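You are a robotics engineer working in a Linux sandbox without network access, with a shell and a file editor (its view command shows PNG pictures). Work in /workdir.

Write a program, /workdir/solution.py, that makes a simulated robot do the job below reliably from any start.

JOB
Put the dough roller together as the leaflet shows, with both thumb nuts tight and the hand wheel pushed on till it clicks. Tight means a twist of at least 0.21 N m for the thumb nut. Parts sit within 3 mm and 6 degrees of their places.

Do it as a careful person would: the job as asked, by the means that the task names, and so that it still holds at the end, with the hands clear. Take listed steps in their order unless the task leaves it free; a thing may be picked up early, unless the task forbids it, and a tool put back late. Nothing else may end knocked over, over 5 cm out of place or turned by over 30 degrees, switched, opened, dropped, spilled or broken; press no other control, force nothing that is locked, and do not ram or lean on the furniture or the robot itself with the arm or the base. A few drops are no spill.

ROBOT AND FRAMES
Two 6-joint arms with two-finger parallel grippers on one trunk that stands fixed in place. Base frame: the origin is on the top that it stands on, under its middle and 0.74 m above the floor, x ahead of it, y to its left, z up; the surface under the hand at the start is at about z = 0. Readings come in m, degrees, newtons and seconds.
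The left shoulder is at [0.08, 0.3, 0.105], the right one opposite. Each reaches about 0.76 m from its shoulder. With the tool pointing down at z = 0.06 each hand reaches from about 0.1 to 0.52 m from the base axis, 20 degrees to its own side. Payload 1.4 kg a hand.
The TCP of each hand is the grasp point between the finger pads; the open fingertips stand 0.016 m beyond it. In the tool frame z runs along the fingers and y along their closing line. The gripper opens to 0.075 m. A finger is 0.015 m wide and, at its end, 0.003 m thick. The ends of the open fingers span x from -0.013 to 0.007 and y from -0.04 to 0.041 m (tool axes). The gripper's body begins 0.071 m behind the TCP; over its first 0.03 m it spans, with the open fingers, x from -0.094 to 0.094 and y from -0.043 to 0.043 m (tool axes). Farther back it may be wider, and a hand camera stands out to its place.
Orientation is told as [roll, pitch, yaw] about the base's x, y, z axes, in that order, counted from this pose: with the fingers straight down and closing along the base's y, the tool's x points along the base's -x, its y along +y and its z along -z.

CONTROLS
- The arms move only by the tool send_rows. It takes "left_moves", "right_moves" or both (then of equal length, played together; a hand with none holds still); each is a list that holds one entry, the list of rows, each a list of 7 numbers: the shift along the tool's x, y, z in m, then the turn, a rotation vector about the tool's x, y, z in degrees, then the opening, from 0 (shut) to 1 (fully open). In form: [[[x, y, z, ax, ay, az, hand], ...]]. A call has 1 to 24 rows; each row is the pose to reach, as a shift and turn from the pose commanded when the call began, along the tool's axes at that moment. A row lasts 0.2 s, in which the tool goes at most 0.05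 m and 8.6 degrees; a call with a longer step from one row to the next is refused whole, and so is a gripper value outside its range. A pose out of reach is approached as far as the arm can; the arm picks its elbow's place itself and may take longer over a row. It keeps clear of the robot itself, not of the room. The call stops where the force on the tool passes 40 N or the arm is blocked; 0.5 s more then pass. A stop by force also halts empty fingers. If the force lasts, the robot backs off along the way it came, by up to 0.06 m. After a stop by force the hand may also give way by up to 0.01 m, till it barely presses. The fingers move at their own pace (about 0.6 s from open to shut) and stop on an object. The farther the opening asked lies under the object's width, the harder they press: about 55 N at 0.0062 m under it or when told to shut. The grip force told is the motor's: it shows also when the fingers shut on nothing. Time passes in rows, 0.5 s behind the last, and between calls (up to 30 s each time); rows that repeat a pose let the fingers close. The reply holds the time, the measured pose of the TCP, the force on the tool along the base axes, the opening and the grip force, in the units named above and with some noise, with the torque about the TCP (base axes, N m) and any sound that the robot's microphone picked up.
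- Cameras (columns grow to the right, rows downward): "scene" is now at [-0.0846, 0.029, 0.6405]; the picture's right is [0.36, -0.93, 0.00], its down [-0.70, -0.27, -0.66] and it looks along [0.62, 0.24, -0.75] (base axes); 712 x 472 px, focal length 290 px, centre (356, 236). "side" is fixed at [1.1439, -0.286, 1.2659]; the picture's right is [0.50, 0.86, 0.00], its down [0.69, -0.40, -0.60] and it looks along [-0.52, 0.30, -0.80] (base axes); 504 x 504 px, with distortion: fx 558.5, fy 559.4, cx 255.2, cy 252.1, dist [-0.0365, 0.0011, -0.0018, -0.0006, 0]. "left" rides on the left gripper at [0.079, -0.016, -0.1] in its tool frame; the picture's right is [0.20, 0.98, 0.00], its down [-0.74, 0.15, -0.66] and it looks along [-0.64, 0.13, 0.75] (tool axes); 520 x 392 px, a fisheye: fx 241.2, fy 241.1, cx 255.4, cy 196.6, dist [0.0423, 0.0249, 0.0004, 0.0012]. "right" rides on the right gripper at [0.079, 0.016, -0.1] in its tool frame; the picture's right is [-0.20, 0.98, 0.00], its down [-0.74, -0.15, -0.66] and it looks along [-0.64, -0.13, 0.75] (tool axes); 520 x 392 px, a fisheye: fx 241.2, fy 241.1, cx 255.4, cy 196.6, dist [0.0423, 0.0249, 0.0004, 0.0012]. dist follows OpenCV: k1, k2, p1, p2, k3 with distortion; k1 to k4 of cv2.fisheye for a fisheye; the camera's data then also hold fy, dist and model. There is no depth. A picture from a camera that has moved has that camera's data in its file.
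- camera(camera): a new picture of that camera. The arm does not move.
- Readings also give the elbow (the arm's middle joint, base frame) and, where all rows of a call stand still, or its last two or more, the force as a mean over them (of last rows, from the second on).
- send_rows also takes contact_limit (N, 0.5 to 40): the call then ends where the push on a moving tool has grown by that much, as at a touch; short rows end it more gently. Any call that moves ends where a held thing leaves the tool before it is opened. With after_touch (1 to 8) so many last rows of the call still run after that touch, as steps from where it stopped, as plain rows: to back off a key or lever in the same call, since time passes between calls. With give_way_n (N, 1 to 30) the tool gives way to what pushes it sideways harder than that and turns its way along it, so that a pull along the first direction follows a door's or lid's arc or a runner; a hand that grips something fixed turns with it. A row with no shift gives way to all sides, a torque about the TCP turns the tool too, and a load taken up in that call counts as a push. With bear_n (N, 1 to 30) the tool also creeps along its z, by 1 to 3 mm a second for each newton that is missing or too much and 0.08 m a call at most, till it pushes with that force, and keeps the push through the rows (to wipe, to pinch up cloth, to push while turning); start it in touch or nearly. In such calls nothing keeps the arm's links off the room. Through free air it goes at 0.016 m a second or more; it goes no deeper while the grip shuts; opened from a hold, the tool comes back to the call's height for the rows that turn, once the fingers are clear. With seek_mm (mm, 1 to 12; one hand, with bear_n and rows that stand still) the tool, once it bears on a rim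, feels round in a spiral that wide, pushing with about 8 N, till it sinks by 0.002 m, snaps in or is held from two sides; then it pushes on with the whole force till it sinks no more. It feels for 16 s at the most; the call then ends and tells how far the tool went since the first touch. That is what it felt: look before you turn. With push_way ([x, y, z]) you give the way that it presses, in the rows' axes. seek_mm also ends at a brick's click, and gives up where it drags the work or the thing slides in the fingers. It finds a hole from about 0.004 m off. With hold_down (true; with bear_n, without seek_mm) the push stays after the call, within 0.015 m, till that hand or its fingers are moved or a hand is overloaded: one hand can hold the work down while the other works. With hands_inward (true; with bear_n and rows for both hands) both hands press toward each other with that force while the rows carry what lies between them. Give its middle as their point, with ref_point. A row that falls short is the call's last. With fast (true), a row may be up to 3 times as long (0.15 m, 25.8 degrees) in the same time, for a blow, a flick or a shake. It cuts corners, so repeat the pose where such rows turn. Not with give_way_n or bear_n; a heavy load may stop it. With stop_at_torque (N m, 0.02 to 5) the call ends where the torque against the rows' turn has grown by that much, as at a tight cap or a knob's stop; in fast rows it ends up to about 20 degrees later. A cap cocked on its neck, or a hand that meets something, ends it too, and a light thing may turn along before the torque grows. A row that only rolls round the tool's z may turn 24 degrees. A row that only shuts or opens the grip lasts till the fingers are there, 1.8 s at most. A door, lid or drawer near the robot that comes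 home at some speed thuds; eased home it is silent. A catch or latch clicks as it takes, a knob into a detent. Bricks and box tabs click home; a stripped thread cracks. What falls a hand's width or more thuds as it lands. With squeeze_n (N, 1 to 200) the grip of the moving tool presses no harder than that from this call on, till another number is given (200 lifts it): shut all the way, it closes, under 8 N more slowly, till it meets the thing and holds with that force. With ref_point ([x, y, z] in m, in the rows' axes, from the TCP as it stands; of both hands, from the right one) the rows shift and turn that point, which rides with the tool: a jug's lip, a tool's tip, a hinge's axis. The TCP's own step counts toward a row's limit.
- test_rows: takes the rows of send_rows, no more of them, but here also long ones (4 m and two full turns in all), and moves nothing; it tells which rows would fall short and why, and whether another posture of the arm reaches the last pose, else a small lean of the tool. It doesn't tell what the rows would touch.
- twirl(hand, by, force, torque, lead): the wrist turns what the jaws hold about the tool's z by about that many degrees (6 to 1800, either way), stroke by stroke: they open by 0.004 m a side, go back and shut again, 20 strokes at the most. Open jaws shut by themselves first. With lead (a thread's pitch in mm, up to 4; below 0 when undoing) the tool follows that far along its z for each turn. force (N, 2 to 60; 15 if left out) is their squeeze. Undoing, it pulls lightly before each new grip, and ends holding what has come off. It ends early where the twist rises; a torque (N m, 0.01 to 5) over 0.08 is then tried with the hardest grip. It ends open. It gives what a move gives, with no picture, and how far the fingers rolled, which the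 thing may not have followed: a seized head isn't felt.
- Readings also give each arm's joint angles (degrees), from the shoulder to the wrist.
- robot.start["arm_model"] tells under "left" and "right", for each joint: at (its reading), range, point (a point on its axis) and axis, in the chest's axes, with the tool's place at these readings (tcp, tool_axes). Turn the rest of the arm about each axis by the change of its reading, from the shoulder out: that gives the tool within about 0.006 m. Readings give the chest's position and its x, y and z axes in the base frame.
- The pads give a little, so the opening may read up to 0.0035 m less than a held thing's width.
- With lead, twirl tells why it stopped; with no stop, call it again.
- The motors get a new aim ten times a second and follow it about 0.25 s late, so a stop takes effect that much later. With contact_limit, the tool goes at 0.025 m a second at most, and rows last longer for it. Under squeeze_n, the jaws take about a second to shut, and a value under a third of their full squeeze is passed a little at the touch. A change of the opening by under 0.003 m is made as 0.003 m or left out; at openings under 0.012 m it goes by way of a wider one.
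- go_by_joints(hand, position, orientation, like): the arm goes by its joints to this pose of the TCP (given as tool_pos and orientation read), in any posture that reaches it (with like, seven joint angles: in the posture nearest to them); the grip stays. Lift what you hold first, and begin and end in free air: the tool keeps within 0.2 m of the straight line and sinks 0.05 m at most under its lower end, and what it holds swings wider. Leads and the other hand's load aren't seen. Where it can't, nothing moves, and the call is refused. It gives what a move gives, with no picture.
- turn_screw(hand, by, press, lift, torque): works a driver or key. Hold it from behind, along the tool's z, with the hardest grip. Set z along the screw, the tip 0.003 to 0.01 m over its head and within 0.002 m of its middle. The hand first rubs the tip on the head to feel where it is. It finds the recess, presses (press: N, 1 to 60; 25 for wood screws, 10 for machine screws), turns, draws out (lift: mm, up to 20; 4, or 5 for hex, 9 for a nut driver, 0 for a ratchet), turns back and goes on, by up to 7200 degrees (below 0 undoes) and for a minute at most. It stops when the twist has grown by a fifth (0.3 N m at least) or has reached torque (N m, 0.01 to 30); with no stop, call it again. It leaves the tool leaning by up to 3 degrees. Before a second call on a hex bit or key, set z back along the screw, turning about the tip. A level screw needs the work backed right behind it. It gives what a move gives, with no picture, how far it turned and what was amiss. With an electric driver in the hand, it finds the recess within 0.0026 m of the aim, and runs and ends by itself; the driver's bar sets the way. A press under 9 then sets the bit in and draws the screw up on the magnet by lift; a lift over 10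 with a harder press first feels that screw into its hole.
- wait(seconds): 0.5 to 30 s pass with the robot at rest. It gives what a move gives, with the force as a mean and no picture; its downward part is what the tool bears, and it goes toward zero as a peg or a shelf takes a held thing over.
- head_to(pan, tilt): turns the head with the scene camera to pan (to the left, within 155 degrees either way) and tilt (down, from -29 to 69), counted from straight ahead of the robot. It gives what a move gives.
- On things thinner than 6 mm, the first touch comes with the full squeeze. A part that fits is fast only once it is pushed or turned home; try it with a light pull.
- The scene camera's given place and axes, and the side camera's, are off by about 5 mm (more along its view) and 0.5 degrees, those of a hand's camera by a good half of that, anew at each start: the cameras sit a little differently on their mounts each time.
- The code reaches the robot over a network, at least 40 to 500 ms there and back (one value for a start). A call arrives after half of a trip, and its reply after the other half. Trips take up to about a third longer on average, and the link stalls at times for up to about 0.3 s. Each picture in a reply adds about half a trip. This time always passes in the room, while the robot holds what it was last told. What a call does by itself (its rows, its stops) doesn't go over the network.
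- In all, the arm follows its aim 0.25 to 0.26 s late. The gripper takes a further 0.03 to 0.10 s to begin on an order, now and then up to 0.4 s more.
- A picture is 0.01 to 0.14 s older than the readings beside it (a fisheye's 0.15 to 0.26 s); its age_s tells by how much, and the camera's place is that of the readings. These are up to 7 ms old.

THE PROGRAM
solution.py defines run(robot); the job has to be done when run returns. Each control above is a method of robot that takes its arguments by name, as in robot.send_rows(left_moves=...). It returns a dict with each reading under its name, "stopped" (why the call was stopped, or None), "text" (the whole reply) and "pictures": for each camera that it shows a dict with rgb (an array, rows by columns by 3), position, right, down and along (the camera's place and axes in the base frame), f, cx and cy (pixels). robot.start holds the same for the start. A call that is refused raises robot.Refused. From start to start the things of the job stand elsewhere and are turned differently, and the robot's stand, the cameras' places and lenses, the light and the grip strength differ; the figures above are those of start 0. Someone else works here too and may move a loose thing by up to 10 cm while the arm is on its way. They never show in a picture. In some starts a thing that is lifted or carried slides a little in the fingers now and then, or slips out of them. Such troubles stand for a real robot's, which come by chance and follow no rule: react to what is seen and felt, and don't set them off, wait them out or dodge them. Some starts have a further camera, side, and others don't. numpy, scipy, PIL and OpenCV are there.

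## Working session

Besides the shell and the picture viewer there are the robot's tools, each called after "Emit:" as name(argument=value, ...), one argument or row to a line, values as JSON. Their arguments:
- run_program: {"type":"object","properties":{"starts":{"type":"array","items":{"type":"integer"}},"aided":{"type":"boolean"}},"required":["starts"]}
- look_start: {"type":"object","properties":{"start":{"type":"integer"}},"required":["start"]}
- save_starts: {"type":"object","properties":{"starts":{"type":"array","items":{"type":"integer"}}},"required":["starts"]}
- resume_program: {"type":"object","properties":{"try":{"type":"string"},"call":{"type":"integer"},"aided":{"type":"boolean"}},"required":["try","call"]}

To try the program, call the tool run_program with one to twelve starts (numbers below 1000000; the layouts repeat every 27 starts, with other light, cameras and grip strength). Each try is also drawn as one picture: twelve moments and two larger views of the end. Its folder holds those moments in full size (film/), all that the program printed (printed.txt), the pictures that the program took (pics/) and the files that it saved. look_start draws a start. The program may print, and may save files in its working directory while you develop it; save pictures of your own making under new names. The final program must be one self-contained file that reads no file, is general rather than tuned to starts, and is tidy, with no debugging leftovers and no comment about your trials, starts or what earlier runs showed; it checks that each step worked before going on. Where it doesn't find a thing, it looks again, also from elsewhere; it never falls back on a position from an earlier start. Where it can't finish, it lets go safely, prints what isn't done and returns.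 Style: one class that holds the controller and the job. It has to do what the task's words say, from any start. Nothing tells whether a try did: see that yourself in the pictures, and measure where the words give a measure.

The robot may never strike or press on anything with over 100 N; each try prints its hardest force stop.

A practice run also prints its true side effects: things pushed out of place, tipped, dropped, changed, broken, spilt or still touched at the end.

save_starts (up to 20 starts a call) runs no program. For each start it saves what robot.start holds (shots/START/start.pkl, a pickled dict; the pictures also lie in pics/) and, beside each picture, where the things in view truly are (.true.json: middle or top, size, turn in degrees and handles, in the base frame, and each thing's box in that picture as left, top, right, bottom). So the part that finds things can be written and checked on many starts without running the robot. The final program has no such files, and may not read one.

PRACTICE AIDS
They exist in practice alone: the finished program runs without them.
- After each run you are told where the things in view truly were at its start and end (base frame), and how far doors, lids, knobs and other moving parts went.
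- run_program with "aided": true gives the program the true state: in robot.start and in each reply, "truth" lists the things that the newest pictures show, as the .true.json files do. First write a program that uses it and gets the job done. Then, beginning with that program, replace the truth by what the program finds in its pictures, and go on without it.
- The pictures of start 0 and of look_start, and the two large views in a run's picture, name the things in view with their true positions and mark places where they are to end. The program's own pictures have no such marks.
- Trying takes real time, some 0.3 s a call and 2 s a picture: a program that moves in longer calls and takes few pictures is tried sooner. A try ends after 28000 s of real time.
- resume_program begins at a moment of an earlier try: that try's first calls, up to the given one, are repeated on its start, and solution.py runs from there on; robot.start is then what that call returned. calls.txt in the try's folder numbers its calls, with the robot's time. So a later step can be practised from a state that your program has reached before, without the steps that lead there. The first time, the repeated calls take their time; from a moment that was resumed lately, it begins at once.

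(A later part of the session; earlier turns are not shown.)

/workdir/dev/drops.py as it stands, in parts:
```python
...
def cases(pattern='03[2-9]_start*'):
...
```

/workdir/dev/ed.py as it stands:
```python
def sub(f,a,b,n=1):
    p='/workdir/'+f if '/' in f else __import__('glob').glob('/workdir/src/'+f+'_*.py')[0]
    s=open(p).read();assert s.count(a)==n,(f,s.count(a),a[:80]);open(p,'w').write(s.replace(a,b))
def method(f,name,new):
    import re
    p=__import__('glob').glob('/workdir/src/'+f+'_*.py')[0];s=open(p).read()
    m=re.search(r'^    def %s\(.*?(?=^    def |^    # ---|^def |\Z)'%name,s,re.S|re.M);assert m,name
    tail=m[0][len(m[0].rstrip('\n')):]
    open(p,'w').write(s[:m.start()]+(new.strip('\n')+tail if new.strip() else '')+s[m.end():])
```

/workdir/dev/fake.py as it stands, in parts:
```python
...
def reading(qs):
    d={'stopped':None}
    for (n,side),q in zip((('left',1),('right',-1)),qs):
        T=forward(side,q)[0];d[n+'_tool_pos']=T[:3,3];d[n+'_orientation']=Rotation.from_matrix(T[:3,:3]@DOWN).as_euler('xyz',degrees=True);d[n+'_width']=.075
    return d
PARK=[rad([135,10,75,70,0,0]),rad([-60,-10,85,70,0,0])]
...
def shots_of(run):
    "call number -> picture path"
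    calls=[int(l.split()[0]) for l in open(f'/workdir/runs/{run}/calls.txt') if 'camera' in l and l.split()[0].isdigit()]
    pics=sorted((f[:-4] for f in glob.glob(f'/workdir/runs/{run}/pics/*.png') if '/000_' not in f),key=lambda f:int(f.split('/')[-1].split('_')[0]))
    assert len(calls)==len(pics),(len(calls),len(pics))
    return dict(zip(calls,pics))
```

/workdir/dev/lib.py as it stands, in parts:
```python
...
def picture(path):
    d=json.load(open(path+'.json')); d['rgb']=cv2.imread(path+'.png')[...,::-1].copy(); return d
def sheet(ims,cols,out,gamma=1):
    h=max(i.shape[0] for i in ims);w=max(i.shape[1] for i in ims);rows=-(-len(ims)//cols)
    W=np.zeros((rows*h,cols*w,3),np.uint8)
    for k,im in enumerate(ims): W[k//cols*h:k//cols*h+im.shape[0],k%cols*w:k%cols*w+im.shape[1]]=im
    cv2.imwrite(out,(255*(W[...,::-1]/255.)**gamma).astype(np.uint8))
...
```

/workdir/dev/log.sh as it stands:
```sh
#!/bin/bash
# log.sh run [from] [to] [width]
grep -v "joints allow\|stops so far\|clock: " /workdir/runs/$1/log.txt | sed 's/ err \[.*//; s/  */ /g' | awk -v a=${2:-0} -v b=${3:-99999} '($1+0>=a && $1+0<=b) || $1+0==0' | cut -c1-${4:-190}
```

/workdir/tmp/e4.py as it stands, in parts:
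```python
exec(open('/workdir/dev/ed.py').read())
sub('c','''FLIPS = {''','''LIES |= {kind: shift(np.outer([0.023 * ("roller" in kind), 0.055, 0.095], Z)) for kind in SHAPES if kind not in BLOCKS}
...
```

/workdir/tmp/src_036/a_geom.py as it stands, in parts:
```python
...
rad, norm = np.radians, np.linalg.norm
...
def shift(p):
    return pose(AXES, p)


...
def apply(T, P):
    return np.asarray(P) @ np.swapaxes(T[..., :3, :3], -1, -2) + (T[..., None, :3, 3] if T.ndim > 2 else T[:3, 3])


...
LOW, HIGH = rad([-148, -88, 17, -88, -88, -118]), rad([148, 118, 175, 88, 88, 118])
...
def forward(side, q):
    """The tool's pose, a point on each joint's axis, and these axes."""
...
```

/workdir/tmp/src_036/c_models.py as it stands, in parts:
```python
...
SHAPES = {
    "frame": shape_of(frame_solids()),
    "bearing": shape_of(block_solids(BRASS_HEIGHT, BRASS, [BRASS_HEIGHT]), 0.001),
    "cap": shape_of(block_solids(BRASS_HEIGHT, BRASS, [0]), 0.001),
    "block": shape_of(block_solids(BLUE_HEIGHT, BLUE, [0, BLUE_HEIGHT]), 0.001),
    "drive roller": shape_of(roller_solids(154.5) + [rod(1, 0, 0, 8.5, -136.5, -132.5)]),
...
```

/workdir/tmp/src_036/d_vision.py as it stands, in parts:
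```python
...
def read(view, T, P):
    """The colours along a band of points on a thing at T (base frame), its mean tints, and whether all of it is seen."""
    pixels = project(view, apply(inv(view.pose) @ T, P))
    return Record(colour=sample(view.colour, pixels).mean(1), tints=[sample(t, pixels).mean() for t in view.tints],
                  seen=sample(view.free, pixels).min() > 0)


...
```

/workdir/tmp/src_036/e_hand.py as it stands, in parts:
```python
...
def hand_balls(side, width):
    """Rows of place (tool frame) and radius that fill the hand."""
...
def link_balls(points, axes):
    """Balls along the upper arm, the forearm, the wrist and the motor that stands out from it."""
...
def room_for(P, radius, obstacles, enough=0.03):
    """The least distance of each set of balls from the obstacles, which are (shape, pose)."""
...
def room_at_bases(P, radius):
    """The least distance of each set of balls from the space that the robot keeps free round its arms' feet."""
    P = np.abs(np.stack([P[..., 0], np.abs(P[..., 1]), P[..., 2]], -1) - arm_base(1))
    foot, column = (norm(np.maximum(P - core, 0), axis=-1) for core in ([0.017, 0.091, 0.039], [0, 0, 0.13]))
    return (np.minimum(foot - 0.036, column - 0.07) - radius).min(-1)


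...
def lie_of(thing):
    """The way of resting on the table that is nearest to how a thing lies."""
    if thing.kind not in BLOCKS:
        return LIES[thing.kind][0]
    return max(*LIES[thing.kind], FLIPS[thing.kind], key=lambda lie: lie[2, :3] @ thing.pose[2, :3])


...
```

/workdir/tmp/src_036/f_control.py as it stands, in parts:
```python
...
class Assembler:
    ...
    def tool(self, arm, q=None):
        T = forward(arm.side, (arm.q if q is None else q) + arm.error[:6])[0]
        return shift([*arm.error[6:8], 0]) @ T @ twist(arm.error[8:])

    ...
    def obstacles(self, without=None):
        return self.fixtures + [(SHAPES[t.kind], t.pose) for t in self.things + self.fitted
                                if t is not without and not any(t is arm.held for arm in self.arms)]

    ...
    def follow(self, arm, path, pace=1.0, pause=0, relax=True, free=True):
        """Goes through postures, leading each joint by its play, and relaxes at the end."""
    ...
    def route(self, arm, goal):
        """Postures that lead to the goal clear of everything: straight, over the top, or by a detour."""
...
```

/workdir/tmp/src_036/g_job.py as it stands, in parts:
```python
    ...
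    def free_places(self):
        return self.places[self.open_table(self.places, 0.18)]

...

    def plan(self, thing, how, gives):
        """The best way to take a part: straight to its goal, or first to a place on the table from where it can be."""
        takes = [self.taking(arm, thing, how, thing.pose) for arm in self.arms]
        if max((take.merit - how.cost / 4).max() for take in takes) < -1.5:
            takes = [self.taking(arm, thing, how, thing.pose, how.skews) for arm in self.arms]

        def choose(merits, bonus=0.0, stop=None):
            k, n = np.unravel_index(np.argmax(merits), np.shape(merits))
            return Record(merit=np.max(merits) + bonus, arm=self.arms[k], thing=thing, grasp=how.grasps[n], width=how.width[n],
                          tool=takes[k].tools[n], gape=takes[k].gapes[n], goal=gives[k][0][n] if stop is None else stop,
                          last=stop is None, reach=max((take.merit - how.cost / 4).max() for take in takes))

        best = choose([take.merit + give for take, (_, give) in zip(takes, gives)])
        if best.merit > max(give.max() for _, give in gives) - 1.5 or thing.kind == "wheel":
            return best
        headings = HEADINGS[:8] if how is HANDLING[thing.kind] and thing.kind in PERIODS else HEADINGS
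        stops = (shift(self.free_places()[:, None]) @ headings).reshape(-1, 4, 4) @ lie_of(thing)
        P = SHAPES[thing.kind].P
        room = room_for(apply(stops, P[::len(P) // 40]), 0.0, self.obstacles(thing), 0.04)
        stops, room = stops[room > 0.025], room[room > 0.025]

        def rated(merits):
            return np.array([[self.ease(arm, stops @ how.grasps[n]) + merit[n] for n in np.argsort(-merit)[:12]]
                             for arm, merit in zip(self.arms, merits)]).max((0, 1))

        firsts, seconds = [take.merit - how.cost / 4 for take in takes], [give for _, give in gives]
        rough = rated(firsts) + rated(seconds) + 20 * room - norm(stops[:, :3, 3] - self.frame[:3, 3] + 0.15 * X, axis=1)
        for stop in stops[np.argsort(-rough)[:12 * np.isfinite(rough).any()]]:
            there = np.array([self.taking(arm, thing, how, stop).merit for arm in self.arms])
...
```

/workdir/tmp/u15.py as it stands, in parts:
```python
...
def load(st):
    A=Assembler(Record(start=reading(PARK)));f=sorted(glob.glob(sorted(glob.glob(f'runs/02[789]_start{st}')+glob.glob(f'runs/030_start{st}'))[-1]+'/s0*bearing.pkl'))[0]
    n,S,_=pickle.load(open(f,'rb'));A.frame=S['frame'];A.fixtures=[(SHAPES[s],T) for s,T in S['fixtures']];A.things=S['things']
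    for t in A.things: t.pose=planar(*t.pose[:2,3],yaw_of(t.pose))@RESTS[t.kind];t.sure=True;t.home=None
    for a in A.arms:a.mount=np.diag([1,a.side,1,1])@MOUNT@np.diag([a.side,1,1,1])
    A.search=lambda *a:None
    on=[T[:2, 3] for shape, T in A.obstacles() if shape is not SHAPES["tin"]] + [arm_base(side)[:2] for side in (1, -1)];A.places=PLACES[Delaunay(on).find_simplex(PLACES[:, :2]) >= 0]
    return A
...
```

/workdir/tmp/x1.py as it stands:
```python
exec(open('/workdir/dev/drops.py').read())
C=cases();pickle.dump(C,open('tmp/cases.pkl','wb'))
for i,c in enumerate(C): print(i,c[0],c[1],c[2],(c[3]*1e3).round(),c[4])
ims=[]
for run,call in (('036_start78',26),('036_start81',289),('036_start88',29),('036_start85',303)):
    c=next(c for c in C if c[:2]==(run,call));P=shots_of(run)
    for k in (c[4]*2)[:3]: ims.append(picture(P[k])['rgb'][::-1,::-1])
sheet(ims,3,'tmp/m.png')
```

```bash
cd /workdir; dev/log.sh 036_start85 296 440 170 | grep -v "^[ 0-9]*\(trim\|held\)" | tail -75; sed -n 405,437p runs/036_start85/calls.txt | cut -c1-150
```

```text
 337 sight left built q 0.77 n 860 [-0. -0. -0.01 -0. -0. 0. ]
 339 sight left built q 0.78 n 913 [-0. -0.01 -0. 0. -0. -0. ]
 341 sight left built q 0.77 n 982 [-0. -0. -0. -0. -0. 0.]
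 342 let_down from [-0.07 -1.17 42.28 0.1 -3.14 -0.16]
 344 sight left built q 0.75 n 715 [-0.01 -0.01 -0. -0. -0. 0. ]
 344 wiggle from [ 8.92 -1.2 35.94 -1.87 14.33 0.31] F [-1. 0. 16.] w 25.2
 347 sight left built q 0.64 n 338 [ 0.01 -0.01 -0.02 -0. -0. 0. ]
 347 let_down False at [13.28 -3.95 38.67 -1.71 -4.89 2.2 ] F [-9. -1. 10.] w 25.2
 349 sight left built q 0.62 n 381 [ 0.01 0. 0. -0. 0. 0. ]
 351 sight left built q 0.66 n 388 [-0. -0. -0. 0. -0. -0.]
 353 sight left built q 0.65 n 504 [-0. 0. 0. -0. 0. -0.]
 355 sight left built q 0.66 n 501 [-0. -0. 0. -0. -0. 0.]
 356 let_down from [12.14 -3.5 41.01 -0.76 -5.99 0.09]
 358 sight left built q 0.62 n 345 [-0.01 -0.02 -0.01 0. -0. -0. ]
 358 wiggle from [13.43 -2.89 34.84 -1.5 3.4 -0.67] F [-11. 0. 15.] w 25.2
 361 sight left built q 0.60 n 291 [ 0. 0. -0.01 0. 0. -0. ]
 361 let_down False at [12.58 -3.63 37.17 -1.51 -1.39 0.46] F [-8. -1. 11.] w 25.2
 363 sight left built q 0.58 n 312 [ 0. 0. 0.02 -0. 0. -0. ]
 365 sight left built q 0.66 n 405 [ 0. 0. -0. 0. -0. 0.]
 367 sight left built q 0.63 n 356 [ 0. -0. 0. 0. -0. -0.]
 369 sight left built q 0.66 n 391 [ 0. 0. -0. -0. -0. 0.]
 370 let_down from [12.01 -4.24 39.41 -0.76 -4.73 -0.31]
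 372 sight left built q 0.53 n 248 None
 372 wiggle from [12.22 -5.45 33.96 -0.48 -2.7 -0.38] F [-15. -0. 14.] w 25.2
 375 sight left built q 0.62 n 310 [ 0.01 -0.01 -0.01 0. -0. 0. ]
 375 let_down False at [12.62 -3.59 37.22 -1.47 -2.83 -0.08] F [-10. -1. 9.] w 25.2
 377 sight left built q 0.52 n 288 None
 379 sight left built q 0.61 n 370 [-0.01 0.01 0.01 -0. 0. 0. ]
 381 sight left built q 0.58 n 282 [ 0. 0. 0. -0. 0. -0.]
 383 sight left built q 0.69 n 435 [ 0. 0. 0. 0. -0. 0.]
 384 let_down from [11.38 -3.34 38.49 -0.54 -4.7 -0.65]
 386 sight left built q 0.56 n 268 [-0. -0.02 -0.02 0. -0. 0. ]
 386 wiggle from [14.25 -2.86 35.04 -0.97 -1.98 -0.67] F [-15. -1. 14.] w 25.2
 389 sight left built q 0.62 n 285 [ 0. -0. 0. -0. 0. 0.]
 389 let_down False at [12.98 -3.6 37.77 -1.29 -5.73 0.4 ] F [-8. -1. 10.] w 25.2
 391 sight left built q 0.56 n 325 [-0. 0.01 0.01 -0. 0. -0. ]
 395 sight left built q 0.59 n 329 [ 0.01 -0.01 0. -0. 0. -0. ]
 399 sight left built q 0.62 n 294 [ 0. 0. -0. -0. 0. 0.]
 401 sight left built q 0.63 n 357 [ 0. -0.01 0. 0. -0. -0. ]
 402 let_down from [11.14 -3.72 38.63 -0.61 -4.02 -0.28]
 404 sight left built q 0.60 n 285 [ 0. -0.01 -0.02 0. -0. 0. ]
 404 wiggle from [12.29 -3.16 34.1 -0.53 2.7 0.2 ] F [-12. -2. 14.] w 25.2
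 407 sight left built q 0.68 n 273 [ 0.01 -0. -0.01 -0. 0. 0. ]
 407 let_down False at [11.22 -4. 38.09 -1.99 -5.07 -0.06] F [-8. -1. 8.] w 25.2
 409 put_down
 409 route left 3 to [-57. -59. 166. 20. -26. 24.]
 410 REACH ["left hand out of reach, approached as far as the arm can: row 19 (row 19: the arm would meet the robot's body; short by 0.005 m and 1.0 degrees)"]
 414 REACH ["left hand out of reach, approached as far as the arm can: row 6 (row 6: the arm would meet the robot's body; short by 0.004 m and 1.0 degrees)"]
 417 let_go
 420 put False
 420 chose merit -2.5 reach 0.0 in 0.0 s
 420 pick left cap at [131.61 100.61 0.18] yaw 90 merit -2.46 z [-0.17 0. -0.98] up [-0.03 0.01 1. ] stop None
 420 route left 2 to [-75. -15. 128. 52. -2. 19.]
 421 REACH ["left hand out of reach, approached as far as the arm can: row 2 (row 2: the arm would meet the robot's body; short by 0.015 m and 6.0 degrees)"]
 423 route left 1 to [-75. -15. 128. 52. -2. 19.]
 424 REACH ["left hand out of reach, approached as far as the arm can: row 1 (row 1: the arm would meet the robot's body; short by 0.005 m and 2.0 degrees)"]
 426 TRAVEL FAILED [-75.14 -14.62 128.14 51.8 -1.81 19.08] [-55.54 -53.15 159.81 28.18 -22.19 27.19]
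 426 picked False F [-4. -0. 2.] w 41.3
 426 chose merit -4.0 reach 0.0 in 0.3 s
 426 pick right cap at [131.61 100.61 0.18] yaw 90 merit -3.98 z [ 0.26 0. -0.97] up [-0.03 0.01 1. ] stop (array([0.12, 0.06]), array([0., 0., 1.]))
 426 route left 2 to [100. 20. 62. 80. 0. 0.]
 427 REACH ["left hand out of reach, approached as far as the arm can: row 1 (row 1: the arm would meet the robot's body; short by 0.004 m and 1.0 degrees)"]
 429 route right 2 to [81. 29. 78. 60. -1. -9.]
 431 REACH ['right hand out of reach, approached as far as the arm can: row 8 (row 8: the arm would meet the other arm; short by 0.036 m and 5.0 degrees)']
 433 route right 1 to [81. 29. 78. 60. -1. -9.]
 434 REACH ['right hand out of reach, approached as far as the arm can: row 2 (row 2: the arm would meet the other arm; short by 0.018 m and 3.0 degrees)']
 436 STOPPED go_by_joints stopped (left hand): the arm was blocked (hand on the other arm); the commanded pose is now the measured one
 436 TRAVEL FAILED [80.92 29.43 77.82 60.22 -0.56 -9.46] [69.75 27.88 77.63 60.59 -2.55 -9.3 ]
 436 picked False F [-0. -0. -0.] w 41.0
 436 chose merit -4.3 reach -0.3 in 0.3 s
 436 pick left cap at [131.61 100.61 0.18] yaw 90 merit -4.32 z [ 0.34 -0. -0.94] up [-0.03 0.01 1. ] stop (array([0.12, 0.06]), array([0., 0., 1.]))
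 436 route right 2 to [-100. 20. 62. 80. 0. 0.]
 437 STOPPED send_rows stopped in row 6 (right hand): the force on the tool passed its limit at 256 N (the readings are from after the stop); the commanded pose is now th
 439 route left 1 to [-80. 14. 106. 74. 5. 14.]
 440 REACH ["left hand out of reach, approached as far as the arm can: row 2 (row 2: the arm would meet the robot's body; short by 0.011 m and 8.0 degrees)"]
405 994.5 s send_rows
406 999.7 s send_rows
407 999.9 s camera
408 1002.9 s send_rows
409 1005.0 s send_rows
410 1010.7 s send_rows
411 1011.6 s go_by_joints
412 1012.6 s go_by_joints
413 1012.8 s camera
414 1015.1 s send_rows
415 1016.0 s go_by_joints
416 1016.9 s go_by_joints
417 1019.9 s send_rows
418 1020.8 s send_rows
419 1022.1 s send_rows
420 1024.7 s send_rows
421 1025.9 s send_rows
422 1027.0 s go_by_joints
423 1028.0 s go_by_joints
424 1028.9 s send_rows
425 1029.8 s go_by_joints
426 1030.8 s go_by_joints
427 1033.0 s send_rows
428 1033.9 s go_by_joints
429 1034.8 s go_by_joints
430 1041.4 s send_rows
431 1043.7 s send_rows
432 1044.6 s go_by_joints
433 1045.6 s go_by_joints
434 1046.8 s send_rows
435 1047.8 s go_by_joints
436 1050.7 s go_by_joints
437 1053.8 s send_rows
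```

```bash
cd /workdir; cat > tmp/y1.py <<'E'
exec(open('/workdir/dev/drops.py').read())
np.set_printoptions(precision=1)
ok=[];bad=[]
for f in sorted(glob.glob('runs/03[1-9]_start*/log.txt')):
    run=f.split('/')[-2]
    try: data=pickle.load(open(f'runs/{run}/data.pkl','rb'))
    except: continue
    ev={int(l.split()[0]):l for l in open(f) if 'REACH' in l and 'would meet' in l}
    for d in data:
        e=[c for c in ev if 0<=d[0]-c<=3]
        if e and (('left' in ev[e[0]])==(d[1]==1)):
            bad.append((run,e[0],d[1],d[5],ev.pop(e[0]).split('would meet')[1][:22],d[2]))
        else: ok.append((d[1],d[5]))
A=Assembler(Record(start=reading(PARK)))
def feats(side,q):
    T,pts,ax=forward(side,q);L=link_balls(pts,ax);H=hand_balls(side,.04);P=apply(T,H[:,:3])
    own=(norm(P[:,None]-L[None,:7,:3],axis=-1)-H[:,None,3]-L[None,:7,3]).min()
    w=(norm(L[15:,None,:3]-L[None,:4,:3],axis=-1)-L[15:,None,3]-L[None,:4,3]).min()
    return np.array([room_at_bases(P,H[:,3]),room_at_bases(L[15:,:3],L[15:,3]),own,w,norm((pts[4]-pts[0])[:2])])*1e3
for b in bad:
    if b[0]!='036_start85' or b[1]<430: print(b[0],b[1],b[2],np.degrees(b[3]).round(),b[4],b[5],feats(b[2],b[3]))
F=np.array([feats(*o) for o in ok[::3]]);print(len(F));print(np.percentile(F,[0,.1,.5,1,5],axis=0))
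Q=np.degrees([o[1] for o in ok]);print(np.percentile(Q,[0,.1,1,99,99.9,100],axis=0))
E
python3 tmp/y1.py
```

```text
031_start53 77 -1 [ 24. -21. 143.  65.   4.  35.]  the robot's body; sho None [  8.9  58.8  15.   74.3 154.4]
032_start56 43 1 [-13. -20. 139.  72.  -7. -39.]  the robot's body; sho None [  7.1  69.5  12.6  82.9 159.2]
032_start56 46 1 [-13. -20. 139.  72.  -7. -39.]  the robot's body; sho None [  7.1  69.5  12.6  82.9 159.2]
036_start83 54 1 [-14. -20. 136.  74.  -7. -41.]  the robot's body; sho None [ 16.   81.9  22.8  94.5 164.2]
036_start83 58 1 [-13. -18. 141.  69.  -7. -40.]  the robot's body; sho None [  8.   67.2  14.   80.1 161.3]
036_start83 61 1 [-13. -18. 141.  69.  -7. -41.]  the robot's body; sho None [  8.3  67.2  14.2  80.1 161.5]
036_start84 215 1 [ 13.   4. 134.  82. -21. -26.]  the robot's body; sho None [ 13.4  95.2  21.3  91.2 201.4]
036_start85 410 1 [-56. -59. 165.  19. -25.  28.]  the robot's body; sho cap [ -7.2  -0.4  22.7  32.8 106.7]
036_start85 414 1 [-57. -56. 170.  16. -25.  25.]  the robot's body; sho cap [-19.9 -17.2  21.8  14.  106.6]
036_start85 421 1 [-56. -54. 160.  28. -23.  27.]  the robot's body; sho None [-14.7  18.2   5.5  47.5 111.6]
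036_start85 424 1 [-56. -53. 160.  28. -22.  27.]  the robot's body; sho None [-15.4  18.4   5.8  46.9 113.1]
036_start85 427 1 [-54. -52. 160.  28. -21.  28.]  the robot's body; sho None [-16.2  18.4   6.2  46.1 114.6]
7947
[[-16.9 -19.7 -11.3   7.9 110.5]
 [  2.9  24.    9.3  39.9 128.4]
 [  6.2  40.1  20.6  55.4 133.3]
 [  9.7  51.6  26.   65.9 144.4]
 [ 43.   99.9  58.9 121.2 200.2]]
[[-132.2  -56.1   17.   -84.5  -70.9 -113.6]
 [-130.6  -47.8   17.3  -79.5  -65.3 -110.6]
 [-100.3  -37.3   24.1  -70.   -54.9 -107.1]
 [ 100.4   60.2  151.4   86.2   73.4   98.9]
 [ 145.5   67.4  164.    87.2   81.4  109.3]
 [ 145.9   70.7  172.9   89.    85.   117. ]]
```

```bash
cd /workdir; python3 tmp/x1.py; grep -h "LOST" runs/02[7-9]*/log.txt runs/03[01]*/log.txt | cut -c1-100
```

```text
0 032_start56 31 bearing [208. -82.  67.] [37]
1 032_start56 628 cap [ 358. -218.  110.] [631]
2 032_start57 126 block [175.  46.  88.] [130]
3 033_start63 882 plate [488. 210. 127.] [921]
4 033_start63 915 plate [243. 176.  68.] [921]
5 033_start76 241 cap [ 250. -205.   78.] [244]
6 033_start77 204 cap [258. -76. 226.] [210]
7 033_start77 269 bridge [439. 700.  90.] [272, 275, 278]
8 033_start77 668 plate [ 524. -148.   77.] [671]
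9 036_start78 26 bearing [409. 338. 330.] [29, 31, 33]
10 036_start78 681 bearing [199. 170. 216.] [685, 687, 690]
11 036_start78 758 block [207.  15.  92.] [764]
12 036_start78 775 block [ 89. -60.  86.] [778]
13 036_start78 818 block [326.  59. 195.] [821, 823]
14 036_start78 1035 cap [ 359. -142.  159.] [1038, 1040, 1045]
15 036_start79 41 bearing [271. -16. 144.] [47]
16 036_start79 117 bearing [253.  12. 127.] [120]
17 036_start79 215 block [390. -34. 263.] [221, 226, 228]
18 036_start79 399 bridge [390. 101. 239.] [402, 407, 412]
19 036_start81 51 bearing [408. 141. 195.] [68, 70, 72]
20 036_start81 180 block [252. 105.  89.] [186]
21 036_start81 289 cap [314. 124. 181.] [292, 294, 299]
22 036_start82 32 bearing [281.  83. 119.] [35]
23 036_start82 100 bearing [ 356. -209.  107.] [103]
24 036_start82 240 block [377. 307. 272.] [243, 246, 248]
25 036_start82 296 block [236. 173.  74.] [299]
26 036_start82 377 cap [384.   4. 159.] [380]
27 036_start82 457 bridge [372. 691. 164.] [460]
28 036_start82 699 plate [314.  55. 258.] [702]
29 036_start82 747 plate [161. 134. 162.] [753]
30 036_start83 303 bridge [378. 248. 326.] [306, 308, 310]
31 036_start84 58 bearing [ 531. -215.  128.] [61]
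32 036_start84 146 block [410. 325. 251.] [149, 151, 153]
33 036_start84 194 block [354. 237. 200.] [200, 204]
34 036_start84 317 cap [379. 272. 240.] [320]
35 036_start84 433 bridge [377. 193. 279.] [440, 442, 448]
36 036_start85 32 bearing [422. 192. 199.] [35, 38]
37 036_start85 74 bearing [241. 301. 128.] [77]
38 036_start85 154 block [281. 112. 150.] [157]
39 036_start85 213 block [ 360. -320.   61.] [219]
40 036_start85 303 cap [377. 310. 249.] [306, 310]
41 036_start86 58 bearing [334. 128. 265.] [62, 64, 69]
42 036_start86 215 block [443.  68. 175.] [218]
43 036_start86 278 cap [304. 372. 200.] [281, 283, 285]
44 036_start88 29 bearing [437. 197. 184.] [32, 36, 41]
  25     LOST bearing w 0.0 at [309.9  365.5  190.15]
  29     LOST bearing w 0.0 at [419.88 234.48 186.88]
 125     LOST block w 0.0 at [ 389.97 -347.74   35.75]
 773     LOST plate w 0.0 at [370.58 107.47 121.29]
 129           LOST drive roller w 50.3 at [200.1  355.62 212.15]
  98           LOST drive roller w 52.0 at [177.48 406.09 209.44]
 163         LOST block w 0.0 at [ 403.54 -215.05   81.87]
 293         LOST block w 0.0 at [161.44 136.29  91.79]
  80           LOST drive roller w 50.7 at [189.98 402.68 215.58]
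  97           LOST drive roller w 50.1 at [180.21 387.1  217.05]
```

View /workdir/tmp/m.png

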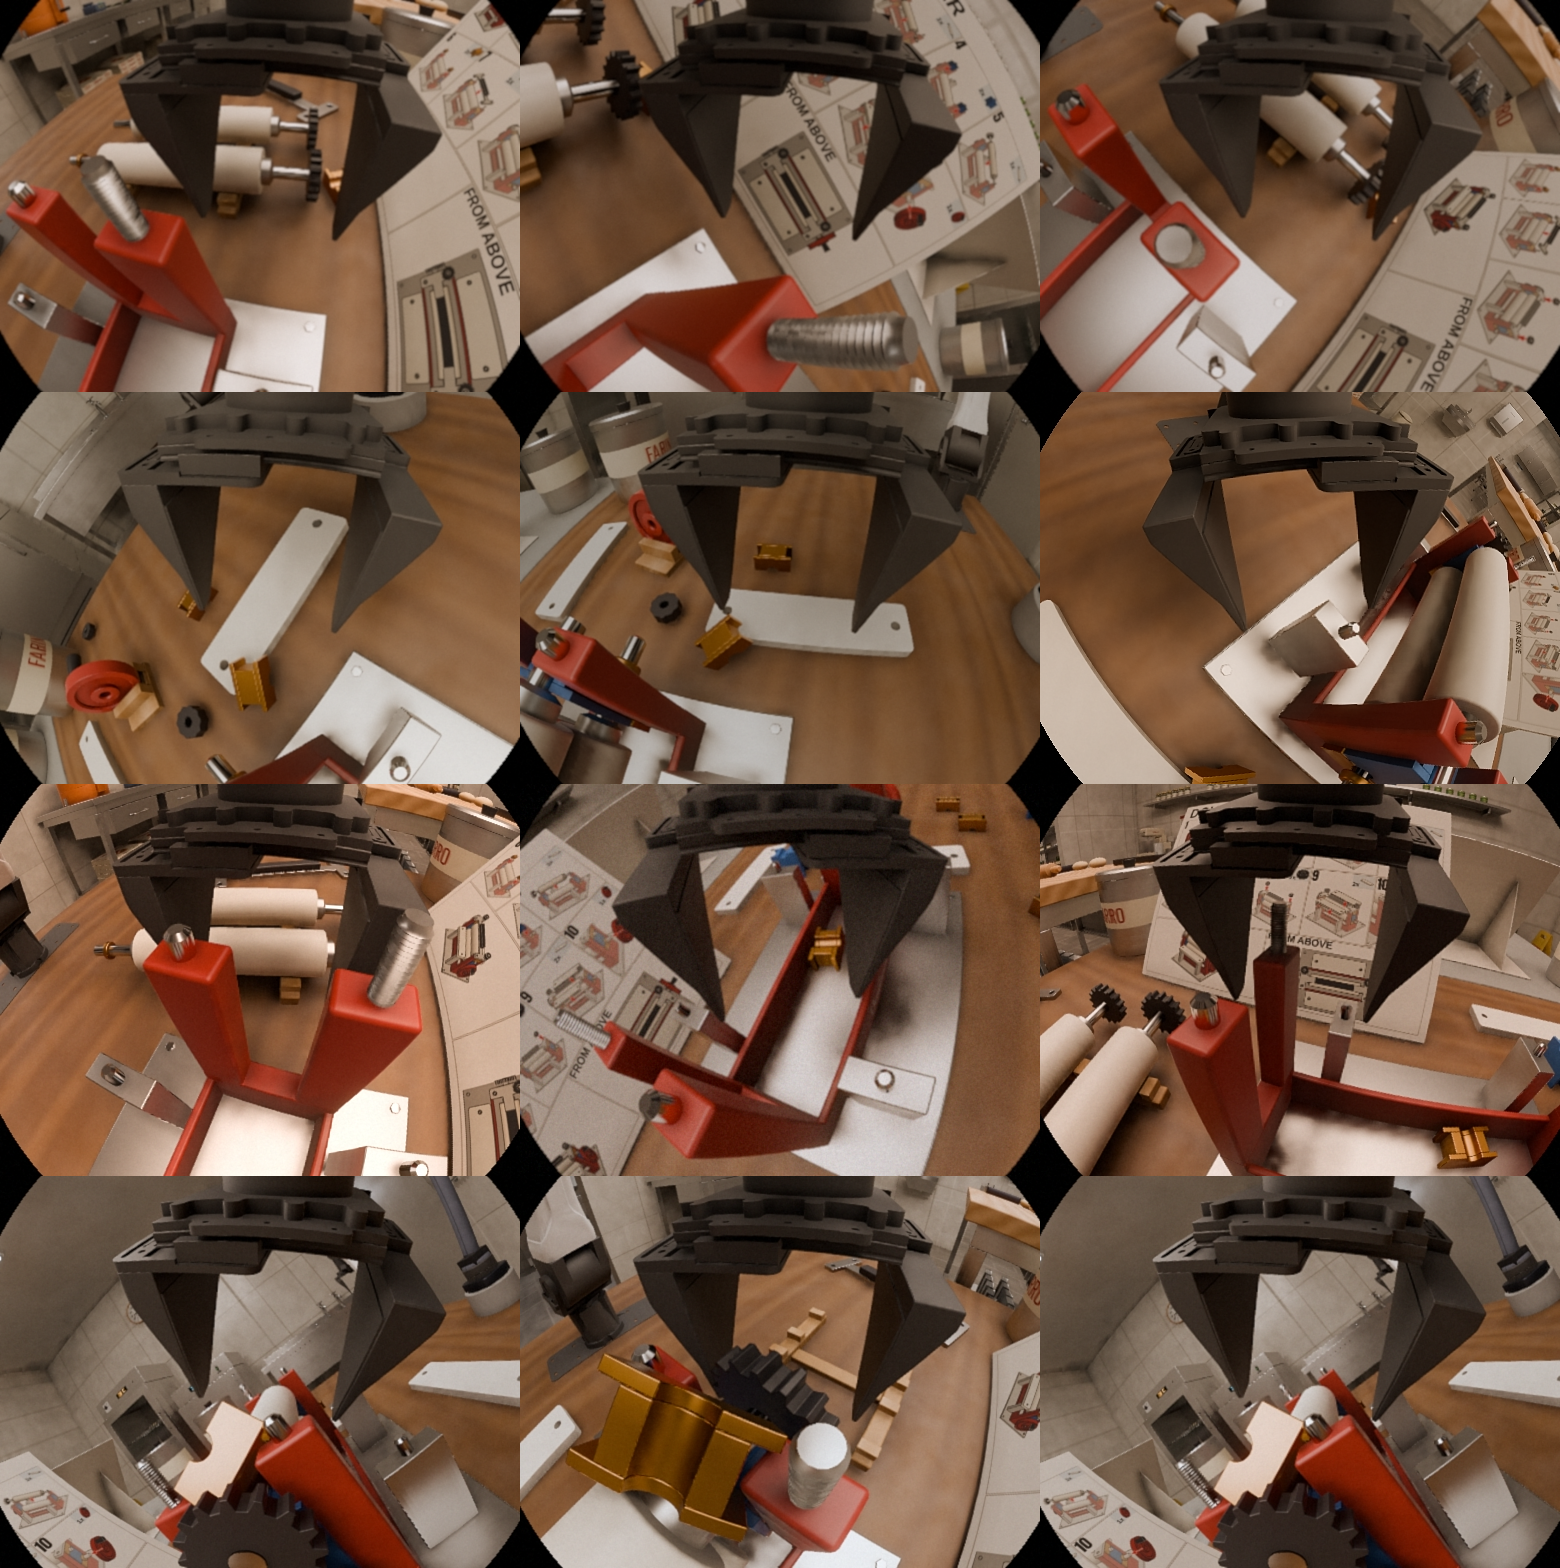

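```bash
cd /workdir; cat > tmp/y2.py <<'E'
exec(open('/workdir/dev/drops.py').read())
C=pickle.load(open('tmp/cases.pkl','rb'))
ims=[]
P=shots_of('033_start63');ks=[k for k in P if 882<k<915];print(ks)
for k in ks[:3]: ims.append(picture(P[k])['rgb'][::-1,::-1])
for i in (18,30,35):
    c=C[i];P=shots_of(c[0])
    for k in (c[4]*2)[:3]: ims.append(picture(P[k])['rgb'][::-1,::-1])
sheet([cv2.resize(i,None,fx=.8,fy=.8,interpolation=cv2.INTER_AREA) for i in ims],3,'tmp/m.png')
E
python3 tmp/y2.py; dev/log.sh 033_start63 872 900 150
```

```text
[884, 886, 890, 899, 909]
 0 sight left frame q 0.86 n 1319 [-0.02 0.17 -0.18 0.01 0. 0. ]
 872 ===== plate [67.9 0. 77.8] clock 2074.9 real 3935
 872 chose merit -2.5 reach -0.3 in 1.1 s
 872 pick left plate at [365.05 -22.4 0. ] yaw -85 merit -2.53 z [ 0. 0.42 -0.91] up [0. 0. 1.] stop None
 872 route left 2 to [-53. 27. 85. 55. 20. -56.]
 874 sight left plate q 0.88 n 268 [ 1.91 3.06 -0.09 -0.04 -0.16 0.17]
 874 confirm True plate True [366.95 -19.34 -0.09] up [0. 0. 1.]
 875 trim False [ 1.25 -0.88 0.95 -0.13 -0.23 0.16] -> [ 1.25 -0.88 0.95 -0.13 -0.23 0.16]
 876 trim False [ 1.29 -1.65 -1.76 -0.56 -0.57 0.06] -> [ 1.29 -1.65 -1.76 -0.56 -0.57 0.06]
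 878 picked True F [ 2. -3. -1.] w 53.5
 878 put_in
 878 route left 3 to [ -9. 34. 60. 81. -25. 75.]
 880 STOPPED send_rows stopped in row 13 (left hand): the held thing left the tool; the commanded pose is now the measured one
 882 LOST plate w 0.0 at [488.13 210.35 127.31]
 884 sight left built q 0.73 n 695 [-0. 0. 0. -0. -0. 0.]
 884 inspect plate q [0.4 0.19 0.18] n 110 None
 884 look_at plate [490.36 185.77 106.92]
 884 route left 1 to [ 4. 29. 71. 53. -41. -59.]
 886 sight left built q 0.75 n 907 [ 0. 0. -0. -0. 0. 0.]
 886 inspect plate q [0.53 0.49 0.5 ] n 168 [-1.69 0.08 -3.16 0.92 -1.34 0.03]
 886 check True
 886 ===== plate [-67.9 0. 77.8] clock 2111.1 real 3998
 886 chose merit -2.4 reach -0.4 in 1.3 s
 886 pick right plate at [626.59 -80.7 0. ] yaw -71 merit -2.43 z [ 0. 0.5 -0.87] up [0. 0. 1.] stop (array([0.24, 0.18]), array([0., 0., 1.]))
 886 route left 1 to [100. 20. 62. 80. 0. 0.]
 887 route right 2 to [22. 54. 40. 52. -0. 2.]
 890 sight right plate q 0.77 n 213 [ 1.38 3.32 -0.95 -0.2 0.19 0.24]
 890 confirm True plate True [627.97 -77.38 -0.95] up [ 0. -0. 1.]
 891 trim False [ 1.02 0.84 -1.87 -0.06 -0.02 0.04] -> [ 1.02 0.84 -1.87 -0.06 -0.02 0.04]
 894 trim True [ 3.46 1.16 -1.34 0.29 -0.74 -0.01] -> [-0.26 -0.2 -4.07 0.12 0.26 0.09]
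 896 picked True F [4. 2. 1.] w 53.5
 896 put_down
 896 route right 3 to [ 68. 31. 84. 34. 12. -20.]
 899 held q 0.72 n 195 [-2.68 -0.58 1.25 -0.06 -0.13 -0.57]
```

View /workdir/tmp/m.png

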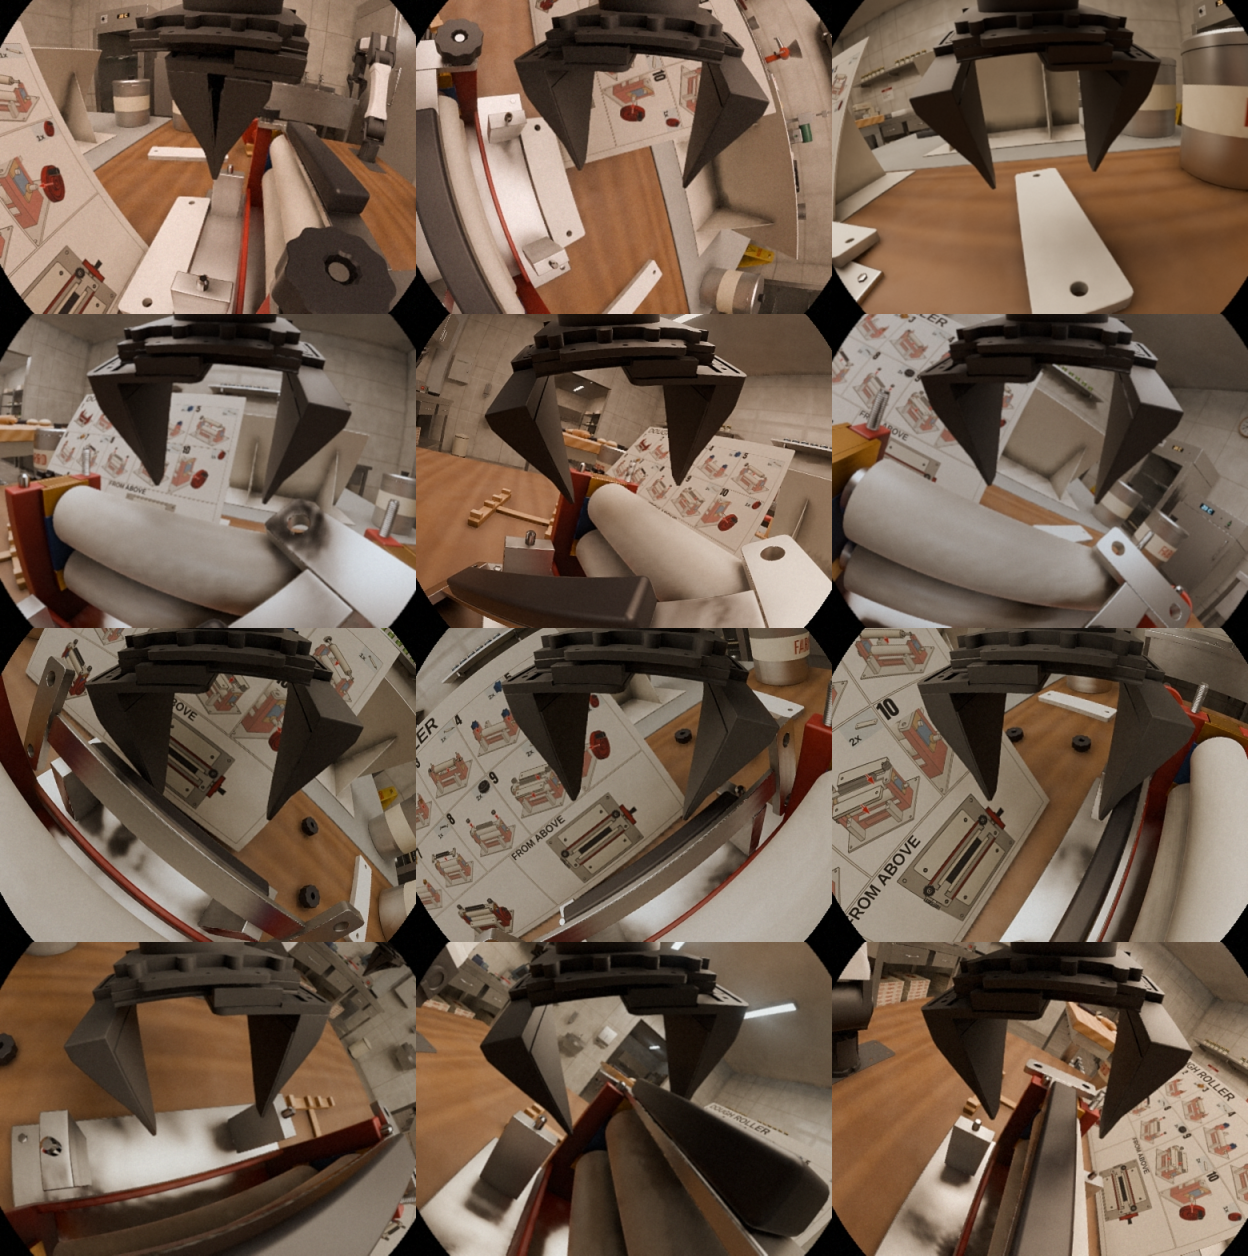

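```bash
cd /workdir; cat > tmp/e1.py <<'E'
exec(open('/workdir/dev/ed.py').read())
method('f','travel','''
    def back_off(self, arm):
        """Moves the arm a little, to where it has the most room."""
        steps = rad(5) * np.array(list(product([0], *[(-2, -1, 0, 1, 2)] * 3, [0], [0])))
        ways = np.clip(arm.q + np.multiply.outer([0.3, 1], steps), LOW + 0.03, HIGH - 0.03)
        room = self.room(arm, ways, arm.opening).sum(0) - 0.01 * norm(steps, axis=1)
        self.follow(arm, [ways[1, room.argmax()]])

    def move(self, arm, goal):
        """Goes to a posture by a free route. False if it doesn't get there."""
        for _ in range(3):
            if np.abs(arm.q - goal).max() > 0.06 and not self.follow(arm, self.route(arm, np.clip(goal, LOW, HIGH)), pause=1):
                if self.blocked:
                    return False
                if np.abs(arm.q - goal).max() < 0.15:
                    break
                self.back_off(arm)
        return np.abs(arm.q - goal).max() < 0.15

    def travel(self, arm, goal):
        """The same, once the other arm is out of the way."""
        other = self.arms[arm is self.arms[0]]
        aside = other.q[0] * other.side > 1.2 and self.tool(other)[2, 3] > 0.18
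        return (aside or self.move(other, rad([100 * other.side, 20, 62, 80, 0, 0]))) and self.move(arm, goal)
''')
sub('g','''        stops = (shift(self.free_places()[:, None]) @ headings).reshape(-1, 4, 4) @ lie_of(thing)
        P = SHAPES[thing.kind].P
        room = room_for(apply(stops, P[::len(P) // 40]), 0.0, self.obstacles(thing), 0.04)
        stops, room = stops[room > 0.025], room[room > 0.025]
''','''        stops, room = self.stops(thing, headings @ lie_of(thing))
''')
sub('g','''    def plan(self, thing, how, gives):''','''    def stops(self, thing, lies):
        """The poses in which a part can be laid on the table in one of these ways, and the room round each."""
        stops, P = (shift(self.free_places()[:, None]) @ lies).reshape(-1, 4, 4), SHAPES[thing.kind].P
        room = room_for(apply(stops, P[::len(P) // 40]), 0.0, self.obstacles(thing), 0.04)
        return stops[room > 0.025], room[room > 0.025]

    def plan(self, thing, how, gives):''')
E
python3 tmp/e1.py; grep -n "home" src/*.py
```

```text
src/e_hand.py:63:    `turns` are the ways round in which it may go in, `fall` is how far it may slide home by itself, and `loose`
src/e_hand.py:64:    how far from home it then stays. It engages `span` to either side of its middle. In a tight place the fingers
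src/g_job.py:66:                        self.things.append(Record(kind=kind, pose=T, home=T if fallen else None, sure=close or kind not in BLOCKS))
src/h_work.py:32:        if thing.kind in STANDS and thing.home is None:
src/h_work.py:35:            thing.home = thing.pose
src/h_work.py:71:        for place in (place, thing.home):
src/h_work.py:171:        self.put_down(arm, arm.held.home)
src/h_work.py:185:        """Whether a part is seen well enough to rest where it should. If it sticks on its way there, it is pushed home."""
src/h_work.py:333:        return thing.pose[2, 3] > 0.045 and (np.abs((inv(self.frame) @ thing.pose)[:2, 3]) < [0.1, 0.17]).all() and thing.home is not None
src/h_work.py:390:        thing.sure = thing.pose[2, :3] @ thing.home[2, :3] > 0.9
src/h_work.py:421:                    self.put_down(arm, arm.held.home)
```

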